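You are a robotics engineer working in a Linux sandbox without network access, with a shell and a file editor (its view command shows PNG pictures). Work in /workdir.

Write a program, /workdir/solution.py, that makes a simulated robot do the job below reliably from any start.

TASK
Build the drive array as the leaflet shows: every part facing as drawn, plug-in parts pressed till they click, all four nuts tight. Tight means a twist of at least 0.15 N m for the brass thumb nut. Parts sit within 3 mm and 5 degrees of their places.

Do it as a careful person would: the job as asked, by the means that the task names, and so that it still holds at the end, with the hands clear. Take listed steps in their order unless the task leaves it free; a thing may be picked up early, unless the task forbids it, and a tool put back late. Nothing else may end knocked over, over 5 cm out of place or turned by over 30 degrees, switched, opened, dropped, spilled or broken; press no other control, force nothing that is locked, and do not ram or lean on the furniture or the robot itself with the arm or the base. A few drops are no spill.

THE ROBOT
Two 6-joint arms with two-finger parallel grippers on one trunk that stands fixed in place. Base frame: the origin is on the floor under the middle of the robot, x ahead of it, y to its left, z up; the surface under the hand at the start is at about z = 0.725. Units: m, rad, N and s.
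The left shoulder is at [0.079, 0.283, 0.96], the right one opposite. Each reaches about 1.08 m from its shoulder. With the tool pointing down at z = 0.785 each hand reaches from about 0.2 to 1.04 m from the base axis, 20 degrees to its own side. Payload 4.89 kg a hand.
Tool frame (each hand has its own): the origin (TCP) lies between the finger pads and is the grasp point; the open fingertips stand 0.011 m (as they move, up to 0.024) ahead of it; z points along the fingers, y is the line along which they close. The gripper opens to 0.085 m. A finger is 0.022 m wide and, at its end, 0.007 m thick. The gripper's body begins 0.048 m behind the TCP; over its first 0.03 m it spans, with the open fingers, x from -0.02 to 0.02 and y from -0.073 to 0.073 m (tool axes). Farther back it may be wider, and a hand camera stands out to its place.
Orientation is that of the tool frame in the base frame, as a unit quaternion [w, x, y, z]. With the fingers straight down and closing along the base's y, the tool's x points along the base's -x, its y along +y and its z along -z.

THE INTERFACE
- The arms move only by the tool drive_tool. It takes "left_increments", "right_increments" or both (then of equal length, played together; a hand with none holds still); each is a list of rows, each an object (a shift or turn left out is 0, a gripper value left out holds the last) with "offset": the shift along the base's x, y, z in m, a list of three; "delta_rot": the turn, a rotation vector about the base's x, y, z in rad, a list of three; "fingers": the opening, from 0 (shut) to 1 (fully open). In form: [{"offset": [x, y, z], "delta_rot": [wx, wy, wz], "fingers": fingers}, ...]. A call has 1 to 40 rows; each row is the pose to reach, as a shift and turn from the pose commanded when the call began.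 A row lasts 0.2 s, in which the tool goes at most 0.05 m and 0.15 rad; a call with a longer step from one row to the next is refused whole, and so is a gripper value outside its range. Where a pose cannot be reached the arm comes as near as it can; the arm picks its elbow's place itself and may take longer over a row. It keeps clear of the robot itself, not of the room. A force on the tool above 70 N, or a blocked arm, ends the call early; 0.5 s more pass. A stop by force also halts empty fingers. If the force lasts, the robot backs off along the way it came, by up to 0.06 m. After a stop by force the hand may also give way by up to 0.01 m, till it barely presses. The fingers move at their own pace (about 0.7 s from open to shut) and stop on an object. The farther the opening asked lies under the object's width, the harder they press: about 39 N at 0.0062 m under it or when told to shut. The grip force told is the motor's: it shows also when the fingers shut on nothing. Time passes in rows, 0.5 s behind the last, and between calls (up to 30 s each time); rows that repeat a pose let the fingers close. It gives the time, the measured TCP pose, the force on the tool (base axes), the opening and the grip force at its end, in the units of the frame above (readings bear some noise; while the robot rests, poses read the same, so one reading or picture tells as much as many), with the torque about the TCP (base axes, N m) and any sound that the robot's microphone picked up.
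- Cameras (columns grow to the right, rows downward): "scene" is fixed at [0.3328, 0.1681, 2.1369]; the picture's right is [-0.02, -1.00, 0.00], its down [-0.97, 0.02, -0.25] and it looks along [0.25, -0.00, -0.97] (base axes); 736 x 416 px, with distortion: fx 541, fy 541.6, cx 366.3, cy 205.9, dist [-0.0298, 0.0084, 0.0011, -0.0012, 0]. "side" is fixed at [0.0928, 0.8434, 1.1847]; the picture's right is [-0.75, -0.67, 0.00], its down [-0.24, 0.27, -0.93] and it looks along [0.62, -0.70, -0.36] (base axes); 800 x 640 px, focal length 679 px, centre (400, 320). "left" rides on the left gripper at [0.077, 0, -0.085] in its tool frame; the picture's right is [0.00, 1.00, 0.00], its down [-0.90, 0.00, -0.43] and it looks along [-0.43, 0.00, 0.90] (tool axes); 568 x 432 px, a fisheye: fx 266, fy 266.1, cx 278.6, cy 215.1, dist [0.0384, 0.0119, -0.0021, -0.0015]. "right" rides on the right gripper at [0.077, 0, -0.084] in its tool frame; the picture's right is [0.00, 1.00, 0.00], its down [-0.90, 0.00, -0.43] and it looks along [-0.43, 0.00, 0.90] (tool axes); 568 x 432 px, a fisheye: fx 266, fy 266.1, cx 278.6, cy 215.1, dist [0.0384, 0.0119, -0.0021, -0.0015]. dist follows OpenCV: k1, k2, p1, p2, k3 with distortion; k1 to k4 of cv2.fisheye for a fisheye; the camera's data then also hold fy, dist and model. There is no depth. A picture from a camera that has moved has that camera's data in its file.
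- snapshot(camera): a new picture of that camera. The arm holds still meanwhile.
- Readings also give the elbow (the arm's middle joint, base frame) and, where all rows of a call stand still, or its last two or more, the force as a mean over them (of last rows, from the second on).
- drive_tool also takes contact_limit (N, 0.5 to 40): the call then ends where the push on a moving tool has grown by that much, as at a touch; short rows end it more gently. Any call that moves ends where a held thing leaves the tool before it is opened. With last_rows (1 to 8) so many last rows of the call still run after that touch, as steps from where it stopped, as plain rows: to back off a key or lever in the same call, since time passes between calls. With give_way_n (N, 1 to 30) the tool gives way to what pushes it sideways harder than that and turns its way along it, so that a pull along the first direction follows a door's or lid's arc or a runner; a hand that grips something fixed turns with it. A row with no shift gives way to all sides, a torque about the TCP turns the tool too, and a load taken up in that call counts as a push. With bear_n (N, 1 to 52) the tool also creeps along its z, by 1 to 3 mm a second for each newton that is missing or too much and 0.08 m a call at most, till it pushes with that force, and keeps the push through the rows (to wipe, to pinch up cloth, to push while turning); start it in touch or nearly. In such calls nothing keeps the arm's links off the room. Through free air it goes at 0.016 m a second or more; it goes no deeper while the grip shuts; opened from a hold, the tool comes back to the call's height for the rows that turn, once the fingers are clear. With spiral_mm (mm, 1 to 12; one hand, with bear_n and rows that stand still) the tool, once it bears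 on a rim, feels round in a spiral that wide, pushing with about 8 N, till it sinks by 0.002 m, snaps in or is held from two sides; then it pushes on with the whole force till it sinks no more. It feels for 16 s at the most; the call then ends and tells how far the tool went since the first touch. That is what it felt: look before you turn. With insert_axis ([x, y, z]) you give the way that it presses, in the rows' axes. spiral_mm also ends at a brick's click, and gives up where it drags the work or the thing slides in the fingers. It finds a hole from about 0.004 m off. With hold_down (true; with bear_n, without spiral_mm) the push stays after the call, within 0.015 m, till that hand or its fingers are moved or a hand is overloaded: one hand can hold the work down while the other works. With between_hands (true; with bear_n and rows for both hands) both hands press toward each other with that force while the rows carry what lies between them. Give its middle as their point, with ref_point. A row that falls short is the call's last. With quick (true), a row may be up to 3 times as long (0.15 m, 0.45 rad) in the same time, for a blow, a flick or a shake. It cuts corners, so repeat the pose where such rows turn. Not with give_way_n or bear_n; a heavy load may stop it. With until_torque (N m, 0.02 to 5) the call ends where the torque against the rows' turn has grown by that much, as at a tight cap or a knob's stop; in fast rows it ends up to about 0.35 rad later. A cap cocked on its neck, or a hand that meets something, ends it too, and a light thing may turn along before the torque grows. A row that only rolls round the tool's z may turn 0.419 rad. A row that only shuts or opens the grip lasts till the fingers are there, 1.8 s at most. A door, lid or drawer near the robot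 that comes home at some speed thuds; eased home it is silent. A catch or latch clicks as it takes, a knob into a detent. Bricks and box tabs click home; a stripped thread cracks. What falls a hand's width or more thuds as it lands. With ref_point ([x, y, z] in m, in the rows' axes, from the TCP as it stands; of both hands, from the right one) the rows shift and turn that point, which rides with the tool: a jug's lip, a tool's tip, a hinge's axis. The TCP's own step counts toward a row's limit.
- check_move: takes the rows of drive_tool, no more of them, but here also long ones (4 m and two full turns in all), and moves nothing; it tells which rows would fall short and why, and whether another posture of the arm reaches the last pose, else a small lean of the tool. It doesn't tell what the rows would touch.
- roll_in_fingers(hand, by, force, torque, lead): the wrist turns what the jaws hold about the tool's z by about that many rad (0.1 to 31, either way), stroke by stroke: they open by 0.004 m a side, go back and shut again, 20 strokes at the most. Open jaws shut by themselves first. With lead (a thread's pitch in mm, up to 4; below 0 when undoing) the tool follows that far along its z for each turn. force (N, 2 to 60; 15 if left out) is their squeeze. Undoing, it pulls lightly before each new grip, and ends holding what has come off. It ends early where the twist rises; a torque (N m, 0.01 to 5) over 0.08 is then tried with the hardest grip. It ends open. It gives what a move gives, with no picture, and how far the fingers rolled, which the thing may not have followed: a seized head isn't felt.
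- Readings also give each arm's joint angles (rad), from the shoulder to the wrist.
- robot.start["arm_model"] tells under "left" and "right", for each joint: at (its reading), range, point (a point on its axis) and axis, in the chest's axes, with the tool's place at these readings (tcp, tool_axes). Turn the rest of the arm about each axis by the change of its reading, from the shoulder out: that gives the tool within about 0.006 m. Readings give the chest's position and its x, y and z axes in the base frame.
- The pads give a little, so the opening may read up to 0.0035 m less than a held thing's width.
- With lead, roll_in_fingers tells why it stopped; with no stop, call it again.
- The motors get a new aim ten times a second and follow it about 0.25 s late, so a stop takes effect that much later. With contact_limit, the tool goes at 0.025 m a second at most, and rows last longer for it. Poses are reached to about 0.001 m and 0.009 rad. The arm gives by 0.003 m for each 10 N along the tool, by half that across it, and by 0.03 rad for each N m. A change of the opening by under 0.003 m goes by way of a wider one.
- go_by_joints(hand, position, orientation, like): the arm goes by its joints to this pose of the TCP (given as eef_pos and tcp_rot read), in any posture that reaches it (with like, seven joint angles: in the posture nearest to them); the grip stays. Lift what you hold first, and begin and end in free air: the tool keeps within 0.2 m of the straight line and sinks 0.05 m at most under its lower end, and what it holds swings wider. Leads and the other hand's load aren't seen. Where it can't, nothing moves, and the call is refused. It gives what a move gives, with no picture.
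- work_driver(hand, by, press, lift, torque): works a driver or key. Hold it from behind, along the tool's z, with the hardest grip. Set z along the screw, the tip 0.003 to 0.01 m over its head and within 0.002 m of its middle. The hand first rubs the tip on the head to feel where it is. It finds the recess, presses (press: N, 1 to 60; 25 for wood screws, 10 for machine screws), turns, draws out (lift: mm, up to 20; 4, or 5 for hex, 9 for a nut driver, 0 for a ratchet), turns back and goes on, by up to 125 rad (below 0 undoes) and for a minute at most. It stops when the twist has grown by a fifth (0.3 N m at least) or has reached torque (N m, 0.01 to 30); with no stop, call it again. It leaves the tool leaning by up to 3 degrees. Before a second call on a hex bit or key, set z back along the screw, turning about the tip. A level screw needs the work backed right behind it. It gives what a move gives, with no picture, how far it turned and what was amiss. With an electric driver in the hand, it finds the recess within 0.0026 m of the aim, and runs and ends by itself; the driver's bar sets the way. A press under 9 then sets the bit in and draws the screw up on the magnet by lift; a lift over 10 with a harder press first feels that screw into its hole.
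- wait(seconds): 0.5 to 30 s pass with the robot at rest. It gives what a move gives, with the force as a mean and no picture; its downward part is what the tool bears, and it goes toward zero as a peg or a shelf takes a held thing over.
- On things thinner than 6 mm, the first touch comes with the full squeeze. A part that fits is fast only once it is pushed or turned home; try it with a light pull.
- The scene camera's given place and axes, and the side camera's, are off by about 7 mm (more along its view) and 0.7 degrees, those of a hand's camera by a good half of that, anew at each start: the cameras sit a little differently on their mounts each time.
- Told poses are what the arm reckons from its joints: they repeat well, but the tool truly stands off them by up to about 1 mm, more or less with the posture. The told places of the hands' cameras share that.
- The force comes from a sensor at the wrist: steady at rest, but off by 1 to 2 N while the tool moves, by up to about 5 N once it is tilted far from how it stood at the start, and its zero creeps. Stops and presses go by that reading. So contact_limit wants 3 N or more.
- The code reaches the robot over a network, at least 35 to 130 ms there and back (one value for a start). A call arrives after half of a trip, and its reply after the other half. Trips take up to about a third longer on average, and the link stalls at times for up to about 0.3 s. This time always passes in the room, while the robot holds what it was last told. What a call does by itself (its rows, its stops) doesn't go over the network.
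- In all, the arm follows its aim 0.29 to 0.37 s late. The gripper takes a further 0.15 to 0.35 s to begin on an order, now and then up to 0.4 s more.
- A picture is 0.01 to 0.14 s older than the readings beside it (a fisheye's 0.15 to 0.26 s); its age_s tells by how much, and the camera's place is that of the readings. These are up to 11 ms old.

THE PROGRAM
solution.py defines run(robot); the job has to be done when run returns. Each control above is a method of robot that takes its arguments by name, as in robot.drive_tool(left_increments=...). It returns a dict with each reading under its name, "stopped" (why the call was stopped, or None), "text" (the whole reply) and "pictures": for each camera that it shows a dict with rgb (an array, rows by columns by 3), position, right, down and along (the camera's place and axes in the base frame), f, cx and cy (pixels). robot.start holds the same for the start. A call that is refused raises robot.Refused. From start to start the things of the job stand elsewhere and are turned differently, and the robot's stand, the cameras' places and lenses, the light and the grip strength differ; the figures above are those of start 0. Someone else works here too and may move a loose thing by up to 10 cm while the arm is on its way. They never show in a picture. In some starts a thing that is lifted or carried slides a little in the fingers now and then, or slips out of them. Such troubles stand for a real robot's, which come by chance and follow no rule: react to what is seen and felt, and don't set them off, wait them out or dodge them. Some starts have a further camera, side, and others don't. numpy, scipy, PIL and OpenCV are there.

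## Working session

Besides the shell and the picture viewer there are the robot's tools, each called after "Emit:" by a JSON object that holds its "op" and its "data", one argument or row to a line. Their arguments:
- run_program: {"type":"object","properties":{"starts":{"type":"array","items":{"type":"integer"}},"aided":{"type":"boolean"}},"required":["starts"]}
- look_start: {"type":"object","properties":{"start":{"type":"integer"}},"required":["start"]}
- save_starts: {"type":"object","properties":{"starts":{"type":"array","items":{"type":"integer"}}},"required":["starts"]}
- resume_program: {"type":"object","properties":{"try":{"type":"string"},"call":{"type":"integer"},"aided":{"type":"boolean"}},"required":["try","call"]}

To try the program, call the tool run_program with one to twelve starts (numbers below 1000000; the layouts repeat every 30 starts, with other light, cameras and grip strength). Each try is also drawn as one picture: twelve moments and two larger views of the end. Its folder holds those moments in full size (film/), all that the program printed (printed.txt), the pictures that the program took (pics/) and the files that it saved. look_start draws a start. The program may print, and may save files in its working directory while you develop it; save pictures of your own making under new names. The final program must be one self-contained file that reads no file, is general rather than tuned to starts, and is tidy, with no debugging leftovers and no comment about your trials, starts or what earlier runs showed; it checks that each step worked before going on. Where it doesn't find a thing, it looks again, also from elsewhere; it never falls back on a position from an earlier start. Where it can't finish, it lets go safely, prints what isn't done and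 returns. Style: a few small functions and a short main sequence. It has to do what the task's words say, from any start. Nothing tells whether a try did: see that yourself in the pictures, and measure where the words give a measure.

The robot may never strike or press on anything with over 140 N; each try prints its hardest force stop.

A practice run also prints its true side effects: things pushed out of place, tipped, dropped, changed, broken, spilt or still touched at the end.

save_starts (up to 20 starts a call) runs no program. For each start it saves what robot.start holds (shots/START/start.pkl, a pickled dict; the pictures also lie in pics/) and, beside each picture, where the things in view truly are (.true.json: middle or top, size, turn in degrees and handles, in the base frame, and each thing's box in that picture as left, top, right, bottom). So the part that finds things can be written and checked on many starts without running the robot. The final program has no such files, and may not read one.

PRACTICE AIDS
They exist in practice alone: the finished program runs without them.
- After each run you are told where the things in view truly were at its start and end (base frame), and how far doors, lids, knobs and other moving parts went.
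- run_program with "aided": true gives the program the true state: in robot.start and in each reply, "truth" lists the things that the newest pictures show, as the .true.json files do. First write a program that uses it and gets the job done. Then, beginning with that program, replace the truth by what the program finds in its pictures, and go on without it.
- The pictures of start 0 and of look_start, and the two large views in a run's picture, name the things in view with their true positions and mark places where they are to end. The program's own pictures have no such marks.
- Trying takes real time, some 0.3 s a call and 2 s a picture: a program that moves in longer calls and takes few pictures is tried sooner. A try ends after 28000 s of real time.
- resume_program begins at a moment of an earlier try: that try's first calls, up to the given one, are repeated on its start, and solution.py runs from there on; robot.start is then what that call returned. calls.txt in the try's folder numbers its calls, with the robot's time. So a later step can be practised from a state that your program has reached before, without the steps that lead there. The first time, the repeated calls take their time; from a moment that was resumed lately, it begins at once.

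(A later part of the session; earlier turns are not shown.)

```bash
cd /workdir && cat src/c_vision.py src/c_xfind.py
```

```text
# ---------------------------------------------------------------- fitting models to pictures

class View:
    """A picture, scaled so that the table is white, with its camera."""

    def __init__(self, picture, mount=None, hands=()):
        self.told = pose_of(picture['position'])
        self.told[:3, :3] = Rotation.from_matrix(
            np.column_stack([picture[axis] for axis in ('right', 'down', 'along')])).as_matrix()
        self.pose, self.hands = self.told if mount is None else self.told @ mount, list(hands)
        self.focus = np.array([picture['f'], picture.get('fy', picture['f'])])
        self.centre = np.array([picture['cx'], picture['cy']])
        self.fisheye = picture.get('model') == 'fisheye'
        self.dist = np.array(picture.get('dist', np.zeros(5)), float)
        rgb = cv2.GaussianBlur(picture['rgb'].astype(np.float32), (0, 0), 0.7)
        pixels = rgb[::4, ::4].reshape(-1, 3)
        lightness = pixels.min(1)
        low, high = np.percentile(lightness, (80, 92))
        self.image = rgb / np.median(pixels[(lightness >= low) & (lightness <= high)], axis=0)

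    @property
    def eye(self):
        return self.pose[:3, 3]

    def distort(self, flat):
        """Points of the ideal picture plane as the lens shows them."""
        k, square = self.dist, (flat ** 2).sum(-1, keepdims=True)
        if self.fisheye:
            return flat * (1 + square * (k[0] + square * (k[1] + square * (k[2] + square * k[3]))))
        return (flat * (1 + square * (k[0] + square * (k[1] + square * k[4])))
                + 2 * flat * (flat @ k[[3, 2]])[..., None] + square * k[[3, 2]])

    def project(self, points):
        local = (points - self.eye) @ self.pose[:3, :3]
        flat, ahead = local[..., :2], local[..., 2:]
        if self.fisheye:
            flat = unit(flat) * np.arctan2(length(flat, axis=-1, keepdims=True), ahead)
        else:
            flat = flat / np.maximum(ahead, 1e-3)
        return self.distort(flat) * self.focus + self.centre

    def rays(self, pixels):
        shown = flat = (pixels - self.centre) / self.focus
        for _ in range(6):
            flat = flat + shown - self.distort(flat)
        angle = length(flat, axis=-1, keepdims=True)
        angle = angle if self.fisheye else np.arctan(angle)
        return np.concatenate([unit(flat) * np.sin(angle), np.cos(angle)], -1) @ self.pose[:3, :3].T

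    def inside(self, pixels):
        inside = ((pixels > 3) & (pixels < np.array(self.image.shape[1::-1]) - 4)).all(-1)
        return inside & (length(pixels - self.centre, axis=-1) < 280) if self.fisheye else inside

    def colours(self, pixels):
        pixels = np.asarray(pixels, np.float32)
        return cv2.remap(self.image, pixels, None, cv2.INTER_LINEAR, borderMode=cv2.BORDER_REPLICATE)

    def shows(self, points):
        """The colour seen towards each point, and whether it is in the picture."""
        pixels = self.project(points)
        return self.colours(pixels.reshape(-1, *pixels.shape[-2:])).reshape(points.shape), self.inside(pixels)

    def expects(self, points, things):
        """For each point: whether the things hide it, the colour they show, how steeply it is seen."""
        away = points - self.eye
        depth, colour = cast(self.eye, unit(away).reshape(-1, 3), [*things, *self.hands])
        hidden = depth.reshape(away.shape[:-1]) < length(away, axis=-1) - 0.005
        return hidden, colour.reshape(away.shape), -unit(away)[..., 2]


class Edges:
    """The edge points of a thing that a view should show, with the change of colour at each."""

    def __init__(self, view, thing, others):
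        local, tangents = thing.model.outline
        points = carry(thing.pose, local)
        pixels = view.project(points)
        along = view.project(points + 1e-4 * tangents @ thing.pose[:3, :3].T) - pixels
        normals = unit(along[:, ::-1] * (1, -1))
        scene, keep = [thing, *others, *view.hands], np.flatnonzero(view.inside(pixels))
        away = points[keep] - view.eye
        keep = keep[cast(view.eye, unit(away), scene)[0] > length(away, axis=1) - 0.4 * MM]
        before, after = (cast(view.eye, view.rays(pixels[keep] + s * normals[keep]), scene)[1]
                         for s in (-0.8, 0.8))
        clear = length(after - before, axis=1) > 0.1
        self.view, self.change = view, (after - before)[clear]
        self.local, self.normals = local[keep[clear]], normals[keep[clear]]

    def offsets(self, pose):
        return (self.view.project(carry(pose, self.local)) * self.normals).sum(1)

    def profile(self, pose, span):
        """How well the picture shows each edge, at half-pixel steps across it (0 to 1)."""
        steps = np.arange(-span - 2, span + 3)[:, None] / 2
        pixels = self.view.project(carry(pose, self.local))[:, None] + steps * self.normals[:, None]
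        colours = self.view.colours(pixels)
        change = np.einsum('nsc,nc->ns', colours[:, 4:] - colours[:, :-4], unit(self.change))
        return np.maximum(change, 0) / (abs(change) + 0.04 + 0.15 * length(self.change, axis=1)[:, None])

    def nearest(self, pose, span):
        """The offset (pixels) and strength of the best edge near each point."""
        profile = self.profile(pose, span + 1)
        steps = np.arange(-span, span + 1)
        left, middle, right = profile[:, :-2], profile[:, 1:-1], profile[:, 2:]
        peaks = middle * ((middle >= left) & (middle > right))
        best = (peaks * (1 - 0.5 * (steps / span) ** 2)).argmax(1)
        rows = np.arange(len(best)), best
        fine = (right - left)[rows] / np.maximum((2 * middle - left - right)[rows], 1e-6) / 2
        return (steps[best] + np.clip(fine, -0.5, 0.5)) / 2, peaks[rows]


def visible_edges(thing, views, others):
    return [edges for view in views if len((edges := Edges(view, thing, others)).local)]


def moved(thing, freedoms, amounts):
    """The thing's pose after shifts and turns about its middle (rows of six, the room's axes)."""
    step = amounts @ freedoms
    return pose_of(thing.middle + step[:3], step[3:]) @ shifted(thing.pose, -thing.middle)


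def slopes(thing, seen, freedoms):
    """How far each edge point moves across its edge for each freedom (pixels)."""
    return np.vstack([np.column_stack([
        (edges.offsets(moved(thing, freedoms, 0.01 * one)) - edges.offsets(thing.pose)) / 0.01
        for one in np.eye(len(freedoms))]) for edges in seen])


def search(thing, views, others, freedoms):
    """Tries a grid over up to three freedoms; gives the best pose and its mean edge strength."""
    seen = visible_edges(thing, views, others)
    if sum(len(edges.local) for edges in seen) < 12:
        return thing, 0.0
    slope = slopes(thing, seen, freedoms)
    counts = np.clip(np.percentile(abs(slope), 90, axis=0) / 1.2, 1, 9 if len(freedoms) > 2 else 35)
    grid = np.array(list(itertools.product(*[np.linspace(-1, 1, 2 * int(n) + 1) for n in counts])))
    span, every = int(min(2 * abs(slope).sum(1).max(), 120)) + 2, len(slope) // 400 + 1
    profile = np.vstack([edges.profile(thing.pose, span) for edges in seen])[::every]
    at = np.clip(np.rint(2 * grid @ slope[::every].T).astype(int) + span, 0, 2 * span)
    scores = profile[np.arange(len(profile)), at].mean(1)
    return thing.at(moved(thing, freedoms, grid[scores.argmax()])), scores.max()


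def weighted_step(slope, offsets, strengths, sofar):
    """A robust least-squares step, drawn gently towards the first guess."""
    step = np.zeros(slope.shape[1])
    for scale in (2.0, 1.0, 0.7, 0.7):
        weights = strengths ** 2 / (1 + ((offsets - slope @ step) / scale) ** 2) ** 2
        step = np.linalg.solve(slope.T * weights @ slope + np.eye(len(step)),
                               slope.T * weights @ offsets - sofar)
    return step


def refine(thing, views, others, freedoms):
    """Settles the model on the edges; gives it and the share of its edges that are found."""
    sofar = np.zeros(len(freedoms))
    for span in (7, 5, 3):
        seen = visible_edges(thing, views, others)
        if sum(len(edges.local) for edges in seen) < 12:
            return thing, 0.0
        for _ in range(2):
            offsets, strengths = np.hstack([edges.nearest(thing.pose, span) for edges in seen])
            slope = slopes(thing, seen, freedoms)
            step = weighted_step(slope, offsets, strengths, sofar)
            thing, sofar = thing.at(moved(thing, freedoms, step)), sofar + step
    return thing, np.mean((abs(offsets - slope @ step) < 1.2) & (strengths > 0.35))


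def on_table(shift, turn):
    return np.diag([shift, shift, 0, 0, 0, turn])[[0, 1, 5]]


def any_way(shift, turn):
    return np.diag([shift] * 3 + [turn] * 3)


def fit(thing, views, others, freedoms):
    thing = search(thing, views, others, freedoms)[0]
    return refine(search(thing, views, others, freedoms / 4)[0], views, others, freedoms)


def calibrate(views, thing, others):
    """Finds the camera's error on its mount, and the thing's pose, from views from several sides."""
    marks = []
    for view in views:
        seen = fit(thing, [view], others, on_table(0.016, 0.05))[0]
        seen, share = refine(seen, [view], others, any_way(0.005, 0.02))
        if share > 0.45:
            edges = Edges(view, seen, others)
            offsets, strengths = edges.nearest(seen.pose, 3)
            marks.append((edges, edges.offsets(seen.pose) + offsets, strengths))
    if len(marks) < 3:
        raise Trouble(f'the {thing.kind} is not seen well enough')

    def misses(amounts):
        pose = moved(thing, on_table(1, 1), amounts[6:])
        for view in views:
            view.pose = view.told @ pose_of(amounts[:3], amounts[3:6])
        return np.concatenate([amounts[:6] / 0.002, *[
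            (edges.offsets(pose) - found) * strengths for edges, found, strengths in marks]])

    amounts = least_squares(misses, np.zeros(9), x_scale=0.01).x
    amounts = least_squares(misses, amounts, x_scale=0.01, loss='cauchy', f_scale=0.5).x
    return pose_of(amounts[:3], amounts[3:6]), thing.at(moved(thing, on_table(1, 1), amounts[6:]))

# ---------------------------------------------------------------- finding things

# The patch that gives a thing away: its colour, its height and its half width (mm).
MARKS = {'base': (GREEN, 23, 70), 'tray': (SLATE, 8, 60), 'rack': (SLATE, 30, 50),
         'top plate': (STEEL, 3, 60), 'heat sink': (COPPER, 18, 16), 'battery': (YELLOW, 15, 11),
         'fan': (BLACK, 35, 14), 'nut': (BRASS, 11, 8)}
LEANS = {'fan': (0, 1.05, -1.05)}
PITCHES = {'rack': 0.028, 'top plate': 0.009}
SURE, CERTAIN = 0.35, {'fan': 0.7, 'rack': 0.38}
SPREAD = np.random.default_rng(0).uniform(-0.5, 0.5, (600, 3))


def spots_in(thing, count, margin=0.0):
    return carry(thing.pose, thing.model.middle + (thing.model.size + margin) * SPREAD[:count])


def table_grid(centre, reach, cell, height=0.0):
    steps = np.arange(-reach, reach + cell / 2, cell)
    return np.stack(np.meshgrid(centre[0] + steps, centre[1] + steps, TABLE + height), -1)[:, :, 0]


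def tone(colours):
    """Hue and saturation, with lightness counting for less."""
    level = np.mean(colours, -1, keepdims=True)
    return np.concatenate([(colours - level) / (level + 0.1), 0.4 * np.log(level + 0.1)], -1)


def likeness(seen, colour, behind):
    """Near 1 where what is seen differs from what lies behind as the colour does, else near 0."""
    change, expected = tone(seen) - tone(behind), tone(colour) - tone(behind)
    aligned = np.maximum((unit(change) * unit(expected)).sum(-1), 0) ** 8
    ratio = length(change, axis=-1) / (length(expected, axis=-1) + 0.02)
    return aligned * np.minimum(np.minimum(1.6 * ratio, 2 / (ratio + 0.01)), 1)


def agreement(thing, views, others):
    """How well the pictures show the thing's colours in its place (0 to 1)."""
    spots, likes = spots_in(thing, 600), []
    for view in views:
        colour, behind = view.expects(spots, [thing, *others])[1], view.expects(spots, others)[1]
        seen, inside = view.shows(spots)
        likes += list(likeness(seen, colour, behind)[inside & (length(colour - behind, axis=1) > 0.15)])
    return np.mean(likes) if len(likes) > 30 else 0.0


def bare(places, radius, views, others):
    """The share of a ring around each place that shows the white table or a known thing."""
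    angles = np.linspace(0, 2 * np.pi, 12, False)[:, None]
    rings = places[:, None] * (1, 1, 0) + radius * (np.cos(angles) * X + np.sin(angles) * Y) + TABLE * Z
    white, weight = 0.0, 0.01
    for view in views:
        (seen, inside), (hidden, behind, steep) = view.shows(rings), view.expects(rings, others)
        worth = inside * np.where(hidden, 0.2, 1) * steep * np.isfinite(behind[..., 0])
        white += worth * (hidden | (seen.min(-1) > np.maximum(0.55, 0.8 * seen.max(-1))))
        weight += worth
    return (white / weight).mean(1)


def patches(kind, views, others, centre, reach):
    """The places, likeliest first, of a thing's patch of colour that no other thing accounts for."""
    colour, height, half = MARKS[kind]
    cell = max(half * MM / 3, reach / 120)
    grid, like, weight = table_grid(centre, reach, cell, height * MM), 0, 0.3
    for view in views:
        (seen, inside), (hidden, behind, steep) = view.shows(grid), view.expects(grid, others)
        like += (inside & ~hidden) * steep * np.nan_to_num(likeness(seen, np.array(colour), behind))
        weight += (inside & ~hidden) * steep
    near, wide = (cv2.GaussianBlur(like / weight, (0, 0), spread * half * MM / cell) for spread in (0.7, 2.2))
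    stands_out = near - 1.3 * wide
    peaks = (stands_out == cv2.dilate(stands_out, np.ones((7, 7)))) & (stands_out > 0.015)
    places = grid[peaks][np.argsort(-stands_out[peaks])]
    return places[bare(places, model_of(kind).radius + 0.015, views, others) > 0.3] if len(places) else []


def stood(thing, place, turn):
    """The thing turned as given, with its middle over a place, resting at the table's height."""
    pose = pose_of(place) @ turn @ pose_of(-thing.model.middle)
    return thing.at(shifted(pose, (TABLE - lowest([thing.at(pose)])) * Z))


def best_views(thing, views, others):
    """The views that show the most of a thing."""
    spots = spots_in(thing, 60)
    worths = [np.mean(view.shows(spots)[1] & ~view.expects(spots, others)[0]) ** 2
              / length(thing.middle - view.eye) for view in views]
    count = 5 if thing.kind == 'nut' else 3
    return [views[k] for k in np.argsort(worths)[::-1][:count] if worths[k] >= 0.4 * max(worths)]


def slid(thing, views, others, reach):
    """The thing slid over the table to where the pictures are most like it, and how like that is."""
    spots, likes = spots_in(thing, 200, 0.025), 0
    shifts = (table_grid((0, 0), 4, 1) * (reach / 4, reach / 4, 0)).reshape(-1, 3)
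    for view in views:
        expected = tone(view.expects(spots, [thing, *others])[1])
        known = np.isfinite(expected[:, 0]) & view.shows(spots)[1]
        if known.sum() > 30:
            seen = tone(view.shows(spots[known] + shifts[:, None])[0])
            seen, expected = (a - a.mean(-2, keepdims=True) for a in (seen, expected[known]))
            likes += unit(seen.reshape(len(shifts), -1)) @ unit(expected.ravel()) / len(views)
    return thing.at(shifted(thing.pose, shifts[np.argmax(likes)])), np.max(likes)


def facing(thing, views, others):
    """The thing or the same turned half round, whichever the pictures show."""
    twin, spots, lead = thing.at(thing.pose @ pose_of(turn=np.pi * Z)), spots_in(thing, 600), 0.0
    for view in views:
        seen, inside = view.shows(spots)
        own, other = (length(tone(seen) - tone(view.expects(spots, [one, *others])[1]), axis=1)
                      for one in (thing, twin))
        lead += np.nansum((other - own) * inside)
    return thing if lead >= 0 else twin


def finned(sink, views):
    """The heat sink, turned so that its fins run along its y."""
    top, lead = carry(sink.pose, table_grid((0, 0), 0.015, MM, sink.model.size[2] - TABLE)), 0.0
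    for view in views:
        seen, inside = view.shows(top)
        along_x, along_y = (np.diff(seen.sum(-1).mean(axis)).std() for axis in (0, 1))
        lead += (along_x - along_y) * inside.all()
    return sink if lead >= 0 else sink.at(sink.pose @ pose_of(turn=np.pi / 2 * Z))


def judged(thing, views, others, freedoms):
    """The thing fitted to the pictures' edges, and how sure it is that it is there (0 to 1)."""
    thing, share = fit(thing, views, others, freedoms)
    if thing.kind in ('rack', 'battery', 'fan') and (twin := facing(thing, views, others)) is not thing:
        thing, share = refine(twin, views, others, freedoms)
    for step in np.array([1, -1]) * PITCHES[thing.kind] if thing.kind in PITCHES else ():
        while (beside := refine(thing.at(thing.pose @ pose_of(step * X)), views, others, freedoms))[1] > share:
            thing, share = beside
    if thing.kind == 'fan':
        thing, share = refine(thing, views, others, any_way(0.006, 0.15))
    if thing.kind == 'heat sink':
        thing = finned(thing, views)
    thing.parts=(share,agreement(thing, views, others))  # DBG
    return thing, share * np.sqrt(agreement(thing, views, others)) * (gap(thing, others) > -0.012)


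def find_at(thing, place, views, others):
    """The thing as it fits best near a place, turned any way, and how sure that is."""
    turns, radius, found = 24, thing.model.radius, [(thing, 0.0)]
    for lean in LEANS.get(thing.kind, [0]):
        guesses = [stood(thing, place, pose_of(turn=2 * np.pi * k / turns * Z) @ pose_of(turn=lean * X))
                   for k in range(turns // SYMMETRY.get(thing.kind, 1))]
        for reach, shown, keep in ((0.01 + 0.55 * radius, views[:2], 8), (0.004 + 0.2 * radius, views, 3)):
            ranked = sorted((slid(guess, shown, others, reach) for guess in guesses), key=lambda pair: -pair[1])
            guesses = [guess for guess, like in ranked[:keep] if like > max(0.2, 0.8 * ranked[0][1])]
        found += [judged(guess, views, others, on_table(0.004 + radius / 20, np.pi / turns)) for guess in guesses]
        if max(sure for _, sure in found) > 0.7:
            break
    return max(found, key=lambda pair: pair[1])


def find_all(thing, count, views, others, centre, reach):
    """Up to so many things of a kind within reach of a place on the table."""
    certain, likely = [], []
    thing.rest=[]  # DBG
    for place in patches(thing.kind, views, others, centre, reach)[:6 + 3 * count]:
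        if len(certain) < count and all(length(place - one.middle) > one.model.radius for one in certain):
            shown = best_views(stood(thing, place, np.eye(4)), views, others + certain)
            one, sure = find_at(thing, place, shown, others + certain)
            if sure > CERTAIN.get(thing.kind, 0.45):
                certain.append(one)
            elif sure > SURE:
                likely.append((sure, one))
            else: thing.rest.append(one)  # DBG
    found = certain + [one for _, one in sorted(likely, key=lambda pair: -pair[0])]
    thing.rest+=found[count:]  # DBG
    return [one for k, one in enumerate(found) if gap(one, found[:k]) > -0.006][:count]


def find_leaflet(base, views):
    """The leaflet, which leans back behind the base."""
    upright = base.pose @ pose_of((0, 0.12, 0), 1.016 * X) @ pose_of(0.15 * Y)
    leeway = np.hstack([0.025 * base.pose[:3, :2].T, np.zeros((2, 3))])
    return max((search(Thing('leaflet', upright @ pose_of(x * X)), views, [base], leeway)
                for x in np.linspace(-0.12, 0.12, 7)), key=lambda found: found[1])[0]
```

```bash
cd /workdir && cat src/d_arm.py src/f_plan.py
```

```text
# ---------------------------------------------------------------- the arms

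UPPER_ARM, FOREARM, WRIST_LINK, WRIST_OFFSET, HAND_LENGTH = 0.425, 0.392, 0.1, 0.134, 0.242
WIDE_OPEN, ROLL_LIMIT = 0.085, 2.9


def pointing_down(place, yaw):
    """The tool's pose with the fingers straight down; at yaw 0 the camera is on the robot's side."""
    return pose_of(place, yaw * Z) @ pose_of(turn=np.pi * Y)


def swing_between(start, end):
    """The shortest turn from one direction to another."""
    normal = np.cross(start, end)
    return unit(normal) * np.arctan2(length(normal), start @ end)


def rod(start, end, width):
    """A square rod between two points, to keep clear of."""
    solid = box(0, 0, width, width, -width / 2, length(end - start) / MM + width / 2, UNSEEN)
    return Thing('arm', pose_of(start, swing_between(Z, unit(end - start))), shape=Model([solid]))


class Arm:
    """One arm: where it reaches, and how it is driven."""

    def __init__(self, robot, side):
        self.robot, self.side, self.inward = robot, side, -1 if side == 'left' else 1
        self.root = np.add(robot.start['chest position'], robot.start['arm_model'][side]['point'][0])
        self.mount, self.heard = None, ''
        self.held = self.hold = None  # the part in the hand, and the tool's pose in its frame
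        self.read(robot.start)

    def read(self, reply):
        w, *xyz = reply[self.side + '_tcp_rot']
        self.pose = pose_of(reply[self.side + '_eef_pos'], Rotation.from_quat([*xyz, w]).as_rotvec())
        self.opening = reply[self.side + '_opening']
        self.force = np.array(reply[self.side + '_wrist_force'])  # DBG

    def call(self, control, **arguments):
        reply = getattr(self.robot, control)(**arguments)
        self.read(reply)
        self.heard += reply['text']
        return reply

    def wrist(self, pose):
        """The wrist's middle, the axis of the joint there, and the elbow's axis."""
        middle = pose[:3, 3] - HAND_LENGTH * pose[:3, 2]
        x, y, _ = middle - self.root
        pan = np.arctan2(y, x) - self.inward * np.arcsin(min(WRIST_OFFSET / np.hypot(x, y), 1))
        across = np.array([-np.sin(pan), np.cos(pan), 0])
        return middle, unit(np.cross(pose[:3, 2], across)), across

    def slack(self, pose):
        """How much farther the arm could stretch at this pose."""
        middle, axis, across = self.wrist(pose)
        end = middle - WRIST_LINK * axis - self.inward * WRIST_OFFSET * across
        return UPPER_ARM + FOREARM - length(end - self.root)

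    def roll(self, pose):
        """The angle of the last joint, about the tool's z."""
        axis = self.wrist(pose)[1]
        return np.arctan2(axis @ pose[:3, 1], -axis @ pose[:3, 0])

    def reaches(self, pose, slack=0.006):
        return slack <= self.slack(pose) < 0.55 and abs(self.roll(pose)) < ROLL_LIMIT

    def above(self, pose, height=0.0):
        """The pose, raised, and drawn towards the shoulder as far as it then has to be."""
        pose = shifted(pose, height * Z)
        while (missing := 0.004 - self.slack(pose)) > 0:
            inwards = unit((self.root - self.wrist(pose)[0]) * (1, 1, 0))
            pose = shifted(pose, (missing + MM) * inwards)
        return pose

    def body(self, pose, opening):
        """The wrist's links, the camera, the hand and what it holds, at this pose."""
        middle, axis, across = self.wrist(pose)
        knee = middle - WRIST_LINK * axis
        return [rod(middle, knee, 84), rod(knee, knee - self.inward * WRIST_OFFSET * across, 84),
                Thing('camera', pose, shape=CAMERA_BOX),
                Thing('hand', pose, shape=gripper(round(opening, 3))),
                *([self.held.at(pose @ inverse(self.hold))] if self.held else [])]

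    @property
    def part(self):
        """The held part, where it is now."""
        return self.held.at(self.pose @ inverse(self.hold))

    def line(self, start, end, step=0.04):
        """Poses along a straight line; the wrist rolls the way round that its limits allow."""
        swing = swing_between(start[:3, 2], end[:3, 2])
        twist = turn_between(turned(start, swing), end) @ end[:3, 2]
        twist += 2 * np.pi * round((self.roll(end) - self.roll(start) - twist) / (2 * np.pi))
        shift = end[:3, 3] - start[:3, 3]
        count = int(max(length(shift) / step, (length(swing) + abs(twist)) / 0.13)) + 1
        return [shifted(turned(start, t * swing), t * shift) @ pose_of(turn=t * twist * Z)
                for t in np.arange(1, count + 1) / count]

    def drive(self, poses, opening=None, **options):
        """Follows the poses; gives why it was stopped, if it was."""
        for first in range(0, len(poses), 22):
            rows = [{'offset': (pose - self.pose)[:3, 3].tolist(),
                     'delta_rot': turn_between(self.pose, pose).tolist()}
                    for pose in poses[first:first + 22]]
            if opening is not None:
                rows[0]['fingers'] = min(opening / WIDE_OPEN, 1)
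            reply = self.call('drive_tool', **{self.side + '_increments': rows}, **options)
            if reply['stopped']:
                return reply['stopped']

    def route(self, start, way, step=0.04):
        """Poses within reach along straight lines through the given ones."""
        return [self.above(pose) for here, there in zip([start, *way], way)
                if not np.allclose(here, there, atol=1e-5) for pose in self.line(here, there, step)]

    def follow(self, way, opening=None, step=0.04, **options):
        """Goes through the given poses. A short last row makes the arm land exactly."""
        *poses, goal = [self.pose, *self.route(self.pose, way, step)]
        back = (poses[-1] - goal)[:3, 3] if poses else np.zeros(3)
        landing = [shifted(goal, 3 * MM * unit(back))] if length(back) > 6 * MM else []
        return self.drive([*poses[1:], *landing, goal], opening, **options)

    def open_to(self, opening):
        self.drive([self.pose], opening)

    def view(self):
        picture = self.robot.snapshot(camera=self.side)['pictures'][self.side]
        return View(picture, self.mount, self.body(self.pose, self.opening)[3:])

# ---------------------------------------------------------------- planning

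# The leaflet's steps in their order: each part, and where its underside ends up in the kit (mm).
SEATS = [('battery', 66.1, 64.1, 24), ('memory module', 64, -5.2, 25.5), ('memory module', 64, -26.2, 25.5),
         ('heat sink', 66.1, 28, 26.3), ('boot stick', 64, -69.6, 24), ('controller card', 64, -47.3, 26),
         ('fan', -65, 50, 24), ('fan', 3, 50, 24), ('dust filter', -38.2, -66.1, 24),
         *[('drive', x, -12, 28) for x in (-82, -54, -26, 2)], ('top plate', 0, 0, 136),
         *[('nut', x, y, 139) for x, y in POSTS]]

# How a thing may be gripped: the turn of the fingers (degrees from closing along its y), the
# width there, the height of the fingertips, the places along it, and how far aside (mm).
GRIPS = {
    'battery': [(0, 18, 11, (0, -8, 8), 0)],
    'memory module': [(0, 4, 21, (0, -10, 10), 0), (90, 68, 20, (0,), 0)],
    'heat sink': [(90, 40, 12, (0, -6, 6), 0), (0, 40, 12, (0, -6, 6), 0)],
    'boot stick': [(0, 8, 27, (0,), 0), (90, 17, 27, (0,), 0)],
    'controller card': [(0, 1.6, 42, (20,), 0)],
    'fan': [(0, 15, 44, (0, -10, 10), 0), (90, 60, 42, (0,), 0)],
    'dust filter': [(0, 6, 41, (0, -18, 18, -30, 30), 0)],
    'drive': [(90, 9.5, 78, (0,), 0)],
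    'top plate': [(0, 14, 14, (0,), 0)],
    'nut': [(turn, 22, 4, (0,), 0) for turn in range(0, 180, 30)],
    'base': [(0, 9, 52, (-12, -40), -46.3)],
    'tray': [(90, 31, 12, (22,), 0), (0, 21, 12, (71, -71), 22), (0, 11, 11, (42,), -20)],
}
TILTS = (0, 0.2, -0.2, 0.4, -0.4, 0.6, -0.6, 0.8, -0.8, 1.0, -1.0)

# How far what is too heavy to lift may be slid over the table, and the parts that may be set aside for it.
SLIDES = {'base': 0.16, 'tray': 0.045}
SMALL = ('battery', 'heat sink', 'nut', 'fan')

Grip = collections.namedtuple('Grip', 'pose width tilt cost')
Plan = collections.namedtuple('Plan', 'thing slot arm grip opening goal release cost')


@functools.cache
def grips_of(kind):
    """The tool's poses in a thing's frame, the plainest first; it tilts about the line of closing."""
    grips = []
    for turn, width, height, places, aside in GRIPS.get(kind, ()):
        for along, tilt, flip in itertools.product(places, TILTS, (0, np.pi)):
            tips = pointing_down(np.array([along, aside, max(height, 3 + 11 * abs(np.sin(tilt)))]) * MM, flip)
            pose = tips @ pose_of(turn=tilt * Y) @ pose_of(-fingertip(width * MM) * Z)
            cost = abs(tilt) + abs(along - places[0]) / 80 + (width / 74) ** 2
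            grips.append(Grip(pose_of(turn=np.radians(turn) * Z) @ pose, width * MM, tilt, cost))
    return sorted(grips, key=lambda grip: grip.cost)


def twins(thing):
    """The poses in which a part lies just as it does."""
    count = SYMMETRY.get(thing.kind, 1)
    return [thing.pose @ pose_of(turn=2 * np.pi * k / count * Z) for k in range(count)]


def upright(thing):
    return thing.pose[2, 2] > np.cos(0.07)


def apart_from(things, thing, slot):
    """The things, without a thing or without the part in one of its slots."""
    rest = [Thing(thing.kind, thing.pose, tuple(one for one in thing.load if one != slot))] if slot else []
    return [other for other in things if other is not thing] + rest


def keeps_off(pieces, obstacles, margin):
    return all(gap(piece, obstacles, margin) >= margin for piece in pieces)


def room_for(arm, part, grip, obstacles):
    """How wide the fingers can open around a grip, and what its tightness costs; None if it won't do."""
    pose = part.pose @ grip.pose
    if pose[2, 2] > -0.5 or abs(pose[2, 1]) > 0.2:
        return None
    if not (arm.reaches(pose) and arm.reaches(shifted(pose, 0.025 * Z))):
        return None
    if lowest(arm.body(pose, grip.width)[:4]) < TABLE + 0.002:
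        return None
    drawn_in = (part.at(arm.above(pose, up) @ inverse(grip.pose)) for up in np.arange(0.03, 0.16, 0.02)
                if arm.slack(shifted(pose, up * Z)) < 0.004)
    if part.kind in SLIDES:
        obstacles = [*obstacles, part]
    elif not keeps_off(drawn_in, obstacles, 0.004):
        return None
    way, room = [arm.above(pose, up) for up in (0, 0.02, 0.045, 0.08)], None
    for spare, margin, cost in ((0.007, 0.001, 0.3), (0.011, 0.0025, 0.15), (0.018, 0.005, 0)):
        opening = min(grip.width + spare, WIDE_OPEN)
        if not keeps_off((piece for one in way for piece in arm.body(one, opening)[3::-1]), obstacles, margin):
            break
        room = opening, cost
    return room


def plan_move(arms, things, thing, slot, goals, steepest=1.0):
    """The best way to bring a part to one of the goals in one grip, or None. The first arm is preferred."""
    part, obstacles, best = thing.part(slot), apart_from(things, thing, slot), None
    for grip, (rank, arm) in itertools.product(grips_of(part.kind), enumerate(arms)):
        cost = grip.cost + 0.25 * rank
        if abs(grip.tilt) > steepest or best and cost >= best.cost:
            continue
        reached = [goal for goal in goals if arm.reaches(goal @ grip.pose)]
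        start = reached and room_for(arm, part, grip, obstacles)
        for goal in reached if start else ():
            total = cost + start[1] + 0.02 * abs(arm.roll(goal @ grip.pose))
            if (not best or total < best.cost) and (end := room_for(arm, part.at(goal), grip, obstacles)):
                if not best or total + end[1] < best.cost:
                    best = Plan(thing, slot, arm, grip, start[0], goal, end[0], total + end[1])
    return best


def plan_fitting(arms, things, thing, slot, seated):
    """A way from a part's place straight into its seat. Nuts are turned, so their grip is upright."""
    if upright(thing):
        return plan_move(arms, things, thing, slot, twins(seated), 0 if seated.kind == 'nut' else 1)


def able_arms(arms, things, thing, slot=None, steepest=1.0):
    """The arms that can grip a part at all."""
    part, others = thing.part(slot), apart_from(things, thing, slot)
    grips = [grip for grip in grips_of(part.kind) if abs(grip.tilt) <= steepest]
    return [arm for arm in arms if any(room_for(arm, part, grip, others) for grip in grips)]


def plan_aside(arms, things, thing, spots, seated=None):
    """A way to stand a loose part on a free spot; given a seat, so that it can go there next."""
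    others = apart_from(things, thing, None)
    able = able_arms(arms, things, thing)
    merits = np.array([gap(stood(thing, spot, np.eye(4)), others, 0.06) - 0.03 * length(spot - thing.middle)
                       + 0.3 * min(0.1, *[arm.slack(pointing_down(spot, 0)) for arm in arms]) for spot in spots])
    for _ in range(5 if able else 0):
        spot = spots[merits.argmax()]
        merits[length(spots - spot, axis=1) < 0.06] = -np.inf
        stands = [stood(thing, spot, pose_of(turn=turn * Z)) for turn in np.arange(8) * np.pi / 4]
        stands = [one for one in stands if keeps_off([one], others, 0.015)]
        if seated:
            onward = [plan for one in stands if (plan := plan_fitting(arms, others, one, None, seated))]
            stands = [plan.thing for plan in onward if plan.cost < min(one.cost for one in onward) + 0.35]
        if plan := plan_move(able, things, thing, None, [one.pose for one in stands]):
            return plan


def sweep_of(thing, goal):
    return [thing.at(shifted(thing.pose, share * (goal - thing.pose)[:3, 3])) for share in (0.25, 0.5, 0.75, 1)]


def in_the_way(thing, goal, other):
    """Whether a thing, slid to a goal, would come too near to another."""
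    return not keeps_off(sweep_of(thing, goal), [other], min(0.008, gap(thing, [other]) - MM / 2))


def plan_slide(arms, things, thing, slid_so_far, serves, spots):
    """The least sliding after which a thing serves, or None. Small parts may be in its way."""
    others, limit = apart_from(things, thing, None), SLIDES.get(thing.kind, 0)
    shifts = table_grid((0, 0), limit, 0.01, -TABLE).reshape(-1, 3) @ thing.pose[:3, :3].T
    stocked = [(other, slot) for other in others if other.kind in HOLDS for slot in other.load
               if able_arms(arms, things, other, slot, 0)]
    best, least = None, np.inf
    for shift in sorted(shifts[length(shifts + slid_so_far, axis=1) <= limit], key=length):
        goal = shifted(thing.pose, shift)
        if length(shift) < least and length(spots - goal[:3, 3], axis=1).min() < 0.02:
            blockers = [other for other in others if in_the_way(thing, goal, other)]
            cost = length(shift) + sum(0.02 if one.kind in SMALL else np.inf for one in blockers)
            rest, there = [other for other in others if other not in blockers], thing.at(goal)
            if cost < least and serves(there) and all(able_arms(arms, [there, *rest], *one, 0) for one in stocked):
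                if plan := plan_move(arms, rest, thing, None, [goal]):
                    best, least = plan, cost
    return best
```

```bash
cd /workdir && cat src/g_bench.py src/h_steps.py src/z_main.py dbg.py
```

```text
# ---------------------------------------------------------------- the bench

CARRY_HEIGHT = TABLE + 0.175
LOOSE = ('tray', 'rack', 'top plate', 'heat sink', 'battery', *['fan'] * 2, *['nut'] * 4)

# Where the hand stands to look, in a thing's axes: x, y, z (m), and its turn (degrees).
AROUND_BASE = [(-.06, -.06, .19, 0), (-.07, 0, .19, 90), (0, .02, .19, 180), (.07, 0, .19, -90),
               (.06, -.06, .19, 0), (.16, -.1, .25, 0), (-.12, -.12, .25, 0)]
ALONG_TABLE = [[(-.36, -.06, .25, 0), (-.12, -.12, .25, 0), (.16, -.1, .25, 0), (.34, -.02, .25, 0)],
               [(.42, .04, .22, -70), (.2, -.12, .22, -70), (-.1, .04, .22, 180), (-.4, -.1, .22, 70)]]
AROUND = [(0, -.1, .19, 0), (.06, 0, .19, 90), (0, .1, .19, 180)]


class Bench:
    """What is known of the things on the table, and the arms; the first is the one at work."""

    def __init__(self, robot):
        self.robot, self.arms = robot, [Arm(robot, 'left'), Arm(robot, 'right')]
        self.base = Thing('base', np.eye(4))
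        self.things, self.missing = [], [Thing(kind, np.eye(4), HOLDS.get(kind, ())) for kind in LOOSE]
        self.spots = None  # places on the table top
        self.slid = collections.defaultdict(float)

    @property
    def arm(self):
        return self.arms[0]

    @property
    def tall(self):
        return [thing for thing in self.things if thing.kind in ('leaflet', 'wall')]

    def others(self, thing):
        return apart_from(self.things, thing, None)

    def use(self, arm):
        if arm is not self.arm:
            self.park()
            self.arms.reverse()

    def park(self):
        self.travel(pointing_down((0.33, -0.5 * self.arm.inward, 1.05), 0))

    def raised(self, pose):
        """The pose, so high that the hand and what it holds pass over everything."""
        return self.arm.above(pose, max(CARRY_HEIGHT - lowest(self.arm.body(pose, self.arm.opening)), 0))

    def clear(self, poses):
        return all(gap(piece, self.tall) > 0.005 for pose in poses for piece in self.arm.body(pose, WIDE_OPEN))

    def go(self, way, opening=None, **options):
        if stopped := self.arm.follow(way, opening, **options):
            raise Trouble(f'the {self.arm.side} arm was stopped: {stopped}')

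    def travel(self, goal, opening=None):
        """Goes up, across and down to a pose, by a way that keeps clear of the leaflet."""
        arm, way = self.arm, [goal]
        if length((goal - arm.pose)[:2, 3]) > 0.015 or length(turn_between(arm.pose, goal)) > 0.15:
            start, end = self.raised(arm.pose), self.raised(goal)
            for back in (0, 0.06, 0.12, 0.2):
                inwards = -back * self.base.pose[:3, 1]
                way = [start, shifted(start, inwards), shifted(end, inwards), end, goal]
                if self.clear(arm.route(start, way[1:4])):
                    break
        self.go(way, opening)

    def look_from(self, thing, places):
        """Pictures from places around a thing, as near to them as the arm can safely come."""
        arm, views = self.arm, []
        around = pose_of((*thing.middle[:2], TABLE), yaw_of(thing.pose) * Z)
        for *place, turn in places:
            pose = self.raised(around @ pointing_down(place, np.radians(90 + turn)))
            pose = pose @ pose_of(turn=(np.clip(arm.roll(pose), -ROLL_LIMIT, ROLL_LIMIT) - arm.roll(pose)) * Z)
            while not self.clear([pose]):
                pose = arm.above(shifted(pose, -0.02 * self.base.pose[:3, 1]))
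            self.travel(pose, None if arm.held else WIDE_OPEN)
            views.append(arm.view())
        return views


# ---------------------------------------------------------------- keeping track of things

def find_base(bench):
    """Parks both arms and finds the base from above, or else with the hands' cameras."""
    bench.use(bench.arms[1])
    bench.park()
    views = [View(bench.robot.snapshot(camera='scene')['pictures']['scene'])]
    for arm in [*bench.arms, None]:
        if found := find_all(bench.base, 1, views, [], (0.7, 0), 0.9):
            bench.base.pose = found[0].pose
            bench.things = [bench.base, find_leaflet(bench.base, views), Thing('wall', bench.base.pose)]
            return
        if arm:
            bench.use(arm)
            bench.travel(pointing_down((0.6, -0.2 * arm.inward, 1.1), 0))
            views = [arm.view()]
    raise Trouble('the base is not found')


def calibrate_arm(bench):
    """Looks at the base from all sides to learn how the hand's camera sits; gives the pictures."""
    base = bench.base
    for _ in range(3):
        views = bench.look_from(base, AROUND_BASE[:1])
        seen, sure = find_at(base, base.middle, views, [])
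        note('first look at base', seen, sure)  # DBG
        if sure > SURE:
            base.pose = seen.pose
        views += bench.look_from(base, AROUND_BASE[1:])
        try:
            bench.arm.mount, seen = calibrate(views, base, [])
        except Trouble:
            base.pose = next(iter(find_all(base, 1, views, [], base.middle, 0.3)), base).pose
        else:
            base.pose = seen.pose
            note('calibrated', seen, txt(bench.arm.mount))  # DBG
            return views
    raise Trouble('the base is not seen well enough')


def take_stock(bench, views, centre, reach):
    """Looks for the missing things in the pictures."""
    for _, alike in itertools.groupby(list(bench.missing), key=lambda thing: thing.kind):
        alike = list(alike)
        for thing, seen in zip(alike, find_all(alike[0], len(alike), views, bench.things, centre, reach)):
            thing.pose = seen.pose
            bench.missing.remove(thing)
            bench.things.append(thing)
            note('found', seen)  # DBG


def survey(bench):
    """Finds the base, calibrates each arm that reaches it, and finds the other things."""
    find_base(bench)
    base = bench.base
    near = [arm for arm in bench.arms if length(arm.root - base.middle) < 1.12]
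    for arm in sorted(near, key=lambda arm: -length(arm.root - base.middle)):
        bench.use(arm)
        views = calibrate_arm(bench)
    bench.arms = [arm for arm in bench.arms if arm in near]
    bench.things = [base, find_leaflet(base, views[-2:]), Thing('wall', base.pose)]
    views += bench.look_from(base, [ALONG_TABLE[0][0], ALONG_TABLE[0][-1]])
    take_stock(bench, views, base.middle, 0.6)
    if bench.missing:
        views += bench.look_from(base, ALONG_TABLE[1])
        take_stock(bench, views, base.middle, 0.6)
    spots = carry(base.pose, table_grid((0, -0.2), 0.4, 0.025, -TABLE).reshape(-1, 3))
    bench.spots = spots[bare(spots, 0.04, views, bench.things) > 0.95]


def seek(bench, thing):
    """Looks for a missing thing around where it last was, and then all along the table."""
    views = []
    if thing.pose[:3, 3].any():
        views = bench.look_from(thing, AROUND)
        take_stock(bench, views, thing.middle, 0.18)
    for places in ALONG_TABLE:
        if thing in bench.missing:
            views += bench.look_from(bench.base, places)
            take_stock(bench, views, bench.base.middle, 0.6)
    if thing in bench.missing:
        raise Trouble(f'the {thing.kind} is not found')


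def locate(bench, thing, views, leeway):
    """Corrects a thing's pose from pictures; seeks it anew if it is not there."""
    freedoms = on_table(leeway, min(leeway / thing.model.radius, 0.3))[:2 if thing.kind == 'nut' else 3]
    seen, sure = judged(thing, views, bench.others(thing), freedoms)
    note('locate', seen, round(sure, 2), 'by', txt(inverse(thing.pose) @ seen.pose))  # DBG
    if sure < 0.25:
        bench.things.remove(thing)
        bench.missing.insert(0, thing)
        bench.travel(bench.raised(bench.arm.pose))
        seek(bench, thing)
        raise Trouble(f'the {thing.kind} had been moved')
    thing.pose = seen.pose

# ---------------------------------------------------------------- handling

# How far above its seat a part first meets the kit (mm), and the parts that click home.
MOUTHS = {'battery': 9, 'memory module': 17, 'heat sink': 6, 'boot stick': 12, 'controller card': 25,
          'fan': 28, 'dust filter': 28, 'drive': 39, 'top plate': 13, 'nut': 10}
CLICKING = ('memory module', 'heat sink', 'boot stick', 'controller card', 'drive')


def grasp(bench, plan):
    """Looks at a part twice on the way down to it, and closes the fingers on it."""
    arm, thing, grip = plan.arm, plan.thing, plan.grip
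    bench.use(arm)
    views = bench.look_from(thing, AROUND[::2]) if thing.kind == 'fan' else []
    bench.travel(bench.raised(thing.part(plan.slot).pose @ grip.pose), plan.opening)
    for leeway, height in ((0.012, 0.04), (0.004, 0)):
        planned = thing.pose
        views.append(arm.view())
        locate(bench, thing, views, leeway)
        part = thing.part(plan.slot)
        if length(turn_between(planned, thing.pose)) > 0.4 or not room_for(
                arm, part, grip, apart_from(bench.things, thing, plan.slot)):
            raise Trouble(f'the {part.kind} needs another grip')
        if height:
            bench.go([arm.above(part.pose @ grip.pose, height)])
    bench.go([part.pose @ grip.pose], step=0.005, contact_limit=6)
    arm.open_to(0)
    say(arm, 'shut')  # DBG
    if abs(arm.opening - grip.width) > min(0.003, grip.width / 2):
        arm.open_to(plan.opening)
        raise Trouble(f'the fingers missed the {part.kind}')


def pick_up(bench, plan):
    """Takes a part into the hand. Closing centres it between the fingers; the rest of the miss stays."""
    grasp(bench, plan)
    arm, part = plan.arm, plan.thing.part(plan.slot)
    miss = inverse(part.pose @ plan.grip.pose) @ arm.pose
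    arm.hold = plan.grip.pose @ pose_of(miss[:3, 3] * (1, 0, 1), turn_between(np.eye(4), miss) * Y)
    arm.held = part
    if plan.slot:
        plan.thing.load = tuple(slot for slot in plan.thing.load if slot != plan.slot)
    else:
        bench.things.remove(part)
    bench.go([shifted(arm.pose, 0.025 * Z)], step=0.008)


def let_go(bench, opening):
    """Opens the fingers and rises clear."""
    bench.arm.open_to(opening)
    bench.arm.held = None
    bench.go([shifted(bench.arm.pose, 0.02 * Z), bench.raised(bench.arm.pose)], step=0.02)


def set_down(bench, goal, opening):
    """Stands the held part on the table."""
    arm, part = bench.arm, bench.arm.held
    bench.travel(shifted(goal @ arm.hold, 0.025 * Z))
    arm.follow([shifted(goal @ arm.hold, -0.008 * Z)], step=0.003, contact_limit=4)
    say(arm, 'set down', goal)  # DBG
    if arm.part.pose[2, 3] > goal[2, 3] + 0.012:
        raise Trouble(f'there is no room to set the {part.kind} down')
    part.pose = goal
    bench.things.append(part)
    let_go(bench, opening)


def put_aside(bench, plan):
    pick_up(bench, plan)
    set_down(bench, plan.goal, plan.release)


def drag(bench, plan):
    arm, thing = plan.arm, plan.thing
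    grasp(bench, plan)
    start = arm.pose
    arm.follow([shifted(start, (plan.goal - thing.pose)[:3, 3] * (1, 1, 0))], step=0.008)
    say(arm, 'slid')  # DBG
    shift = (arm.pose - start)[:3, 3] * (1, 1, 0)
    thing.pose = shifted(thing.pose, shift)
    bench.slid[thing] += shift
    let_go(bench, plan.release)
    locate(bench, thing, [arm.view()], 0.012)


def clear_way(bench, thing, goal):
    """Sets aside the small parts in a thing's way, and those that it would hem in at its goal."""
    sweep = sweep_of(thing, goal)
    for part in [one for one in bench.things if one.kind in SMALL]:
        there = Thing(thing.kind, goal, tuple(SEATS) if (thing.kind, part.kind) == ('base', 'nut') else thing.load)
        if in_the_way(thing, goal, part) or not able_arms(bench.arms, [there, *bench.things], part):
            beside = [keeps_off([stood(part, spot, np.eye(4))], sweep, 0.06) for spot in bench.spots]
            if plan := plan_aside(bench.arms, bench.things, part, bench.spots[beside]):
                note('clear', part, txt(plan.goal))  # DBG
                put_aside(bench, plan)


def slide(bench, thing, serves):
    """Slides the base or the tray over the table till it serves; False if there is no way to."""
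    plan = plan_slide(bench.arms, bench.things, thing, bench.slid[thing], serves, bench.spots)
    if plan:
        note('slide', thing, (plan.goal - thing.pose)[:3, 3])  # DBG
        clear_way(bench, thing, plan.goal)
        drag(bench, plan)
    return bool(plan)


# ---------------------------------------------------------------- building

def posts_in_reach(bench, base, spare):
    return all(max(arm.slack(pointing_down(base.part(seat).pose[:3, 3] + 0.05 * Z, 0))
                   for arm in bench.arms) > spare for seat in SEATS[-len(POSTS):])


def make_room(bench):
    """Brings the posts into reach, and frees the parts that the hand cannot get at beside the kit."""
    base = bench.base
    stuck = [one for one in bench.things if one.kind in SMALL and not able_arms(bench.arms, bench.things, one)]
    if not (posts_in_reach(bench, base, 0.005) and keeps_off([base], stuck, 0.045)):
        slide(bench, base, lambda there: posts_in_reach(bench, there, 0.009) and keeps_off([there], stuck, 0.05))
    clear_way(bench, base, base.pose)


def sources(things, kind):
    """Where parts of a kind are that are not yet fitted: each a thing and its slot, or none."""
    return [(thing, slot) for thing in things if thing.kind != 'base'
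            for slot in (None, *thing.load) if thing.part(slot).kind == kind]


def hands_out(bench, others, slot, seated, tray):
    """Whether, with the tray there, one part can go to its seat and the others can be gripped."""
    return (all(able_arms(bench.arms, others, tray, one) for one in tray.load[::-1])
            and plan_fitting(bench.arms, others, tray, slot, seated))


def plan_seat(bench, seat):
    """A way to bring a part straight into a seat; where there is none, it makes one."""
    for _ in range(4):
        seated, found = bench.base.part(seat), sources(bench.things, seat[0])
        if not found:
            seek(bench, sources(bench.missing, seat[0])[0][0])
            continue
        plans = [plan for source in found if (plan := plan_fitting(bench.arms, bench.things, *source, seated))]
        if plans:
            return min(plans, key=lambda plan: plan.cost)
        for thing, slot in found:
            if slot and slide(bench, thing, functools.partial(hands_out, bench, bench.others(thing), slot, seated)):
                break
            if not slot and (plan := plan_aside(bench.arms, bench.things, thing, bench.spots, seated)):
                note('relay', thing, txt(plan.goal))  # DBG
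                put_aside(bench, plan)
                break
    raise Trouble(f'the {seat[0]} cannot be brought to its seat')


def hover(bench, place):
    """Brings the held part to just over its place in the base, looking at the base on the way."""
    arm, base, views = bench.arm, bench.base, []
    bench.travel(bench.raised(base.pose @ place @ arm.hold))
    for leeway, height in ((0.008, 8), (0.003, 3)):
        if arm.held.kind != 'top plate':
            views.append(arm.view())
            locate(bench, base, views, leeway)
            in_hand(bench, views[-1])  # DBG
        over = shifted(base.pose @ place @ arm.hold, (MOUTHS[arm.held.kind] + height) * MM * Z)
        bench.go([over], step=0.02)


def depth_left(arm, goal):
    return (arm.part.pose - goal)[2, 3]


def press_home(arm, goal):
    """Lowers the held part into its seat, feels for the way in where it meets a rim, and presses."""
    kind, arm.heard = arm.held.kind, ''
    say(arm, 'over', goal)  # DBG
    arm.follow([shifted(goal @ arm.hold, -0.004 * Z)], step=0.003, contact_limit=4)
    say(arm, 'touch', goal)  # DBG
    if kind == 'nut' and depth_left(arm, goal) < 0.0072:
        return
    if 'snap' not in arm.heard:
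        arm.drive([arm.pose] * 3, bear_n=8 if kind == 'nut' else 25, spiral_mm=3, insert_axis=[0, 0, -1])
        say(arm, 'spiral', goal)  # DBG


def screw_down(arm, goal):
    """Turns the held nut till it is tight."""
    for _ in range(4):
        text = arm.call('roll_in_fingers', hand=arm.side, by=31, torque=0.25, lead=1.0)['text']
        say(arm, 'rolled', goal)  # DBG
        if 'torque asked for' in text or 'shut on nothing' in text:
            break


def fit_part(bench, seat):
    """Fetches a part and fits it into its seat."""
    base = bench.base
    if not base.load or not posts_in_reach(bench, base, 0.005):
        make_room(bench)
    plan = plan_seat(bench, seat)
    arm, place = plan.arm, inverse(base.pose) @ plan.goal
    note('=====', seat, arm.side, 'tilt', plan.grip.tilt, 'width', plan.grip.width, plan.opening, plan.release, round(plan.cost, 2))  # DBG
    if seat[0] == 'top plate':
        bench.use(arm)
        locate(bench, base, bench.look_from(base, AROUND_BASE[:5:4]), 0.008)
    pick_up(bench, plan)
    hover(bench, place)
    press_home(arm, base.pose @ place)
    if seat[0] == 'nut':
        screw_down(arm, base.pose @ place)
    let_go(bench, max(plan.release, arm.opening))
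    seated(bench, seat)  # DBG
    base.load += (seat,)


def run(robot):
    bench = Bench(robot)
    survey(bench)
    for seat in SEATS:
        for _ in range(4):
            try:
                fit_part(bench, seat)
                break
            except Trouble as trouble:
                print('Trouble:', trouble)
                if bench.arm.held:
                    return
                bench.travel(bench.raised(bench.arm.pose))
    bench.park()


import pickle, time, re, traceback
LOG, SPY = {}, []
def txt(p): return f"{np.round(p[:3,3]*1000,1)}{np.round(Rotation.from_matrix(p[:3,:3]).as_euler('ZYX',degrees=True),1)}".replace('  ',' ')
class Spy:
    def __init__(s,r): s.r=r; s.start=r.start; s.Refused=r.Refused; s.n=0; s.last=None; s.bench=None; s.truth=None
    def __getattr__(s,k):
        def f(**a):
            s.n+=1; r=getattr(s.r,k)(**a)
            if k=='snapshot':
                b=s.bench; arm=b.arm; s.truth=r.get('truth')
                LOG[s.n]=dict({k:v for k,v in r['pictures'][a['camera']].items() if k!='rgb'},camera=a['camera'],mount=arm.mount,tool=arm.pose,opening=arm.opening,held=arm.held and (arm.held.kind,arm.hold),things=[(t.kind,t.pose,t.load) for t in b.things],truth=r.get('truth'))
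            else:
                s.last=r
                if (r['stopped'] and 'as much as was asked' not in r['stopped']) or 'thud' in r['text'] or 'crack' in r['text']: print(f'  !!#{s.n}',k,extra(r))
            return r
        return f
def extra(r):
    e=' | '.join(l for l in r['text'].split('\n') if not l.startswith(('left','right','chest','time_s')))
    return re.sub(r"stopped in row (\d+) \(\w+ hand\): the force on the tool changed by as much as was asked; the commanded pose now lies on the row's line, as far along as the tool got",r'CONTACT\1',e)
def note(*a):
    def f(x):
        if isinstance(x,Thing): return f"{x.kind} {txt(x.pose)} "+','.join(f'{100*v:.0f}' for v in getattr(x,'parts',()))
        return str(np.round(x,4)) if isinstance(x,np.ndarray) else str(x)
    print(f'#{SPY[0].n if SPY else 0}',*map(f,a))
def say(arm,label,goal=None):
    if not SPY: return
    r=SPY[0].last
    note(' ',label,'rel '+txt(inverse(goal)@arm.part.pose) if goal is not None else txt(arm.pose),'F',arm.force,'open',round(arm.opening*1000,1),'grip',r[arm.side+'_grasp_force'],extra(r))
NAMES={'backup battery':'battery','copper heat sink':'heat sink','cooling fan':'fan','array drive':'drive','brass thumb nut':'nut'}
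def true_of(part):
    c=[t for t in SPY[0].truth or [] if NAMES.get(t['name'],t['name'])==part.kind]
    if c:
        t=min(c,key=lambda t:length(np.array(t['centre'])-part.middle))
        return f"true {np.round((np.array(t['centre'])-part.middle)@part.pose[:3,:3]*1000,1)} {(t['yaw']-np.degrees(yaw_of(part.pose))+90)%180-90:.0f} size {np.round(np.array(t['size'])*1000)}"
    return ''
def in_hand(bench,view):
    if not SPY: return
    arm=bench.arm; part=arm.part; R=arm.pose[:3,:3]; hands=view.hands; view.hands=hands[:1]
    fr=np.array([[*(.004*R[:,0]),0,0,0],[*(.004*R[:,2]),0,0,0],[0,0,0,*(.06*R[:,1])]])
    seen,share=fit(part,[view],bench.things,fr); view.hands=hands
    note('   in hand',txt(inverse(part.pose)@seen.pose),round(share,2),true_of(part))
def seated(bench,seat):
    if not SPY: return
    v=bench.arm.view(); part=bench.base.part(seat)
    seen,share=refine(part,[v],bench.things,any_way(.003,.03))
    note('   seated',txt(inverse(part.pose)@seen.pose),round(share,2),round(agreement(part,[v],bench.things),2),true_of(part))
_run,_Bench=run,Bench
def Bench(robot):
    robot.bench=_Bench(robot); return robot.bench
def run(robot):
    SPY.append(Spy(robot)); t=time.process_time()
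    try: _run(SPY[0])
    except Exception: traceback.print_exc(); print(traceback.format_exc())
    finally: pickle.dump(LOG,open('log.pkl','wb')); print('cpu',time.process_time()-t)
```

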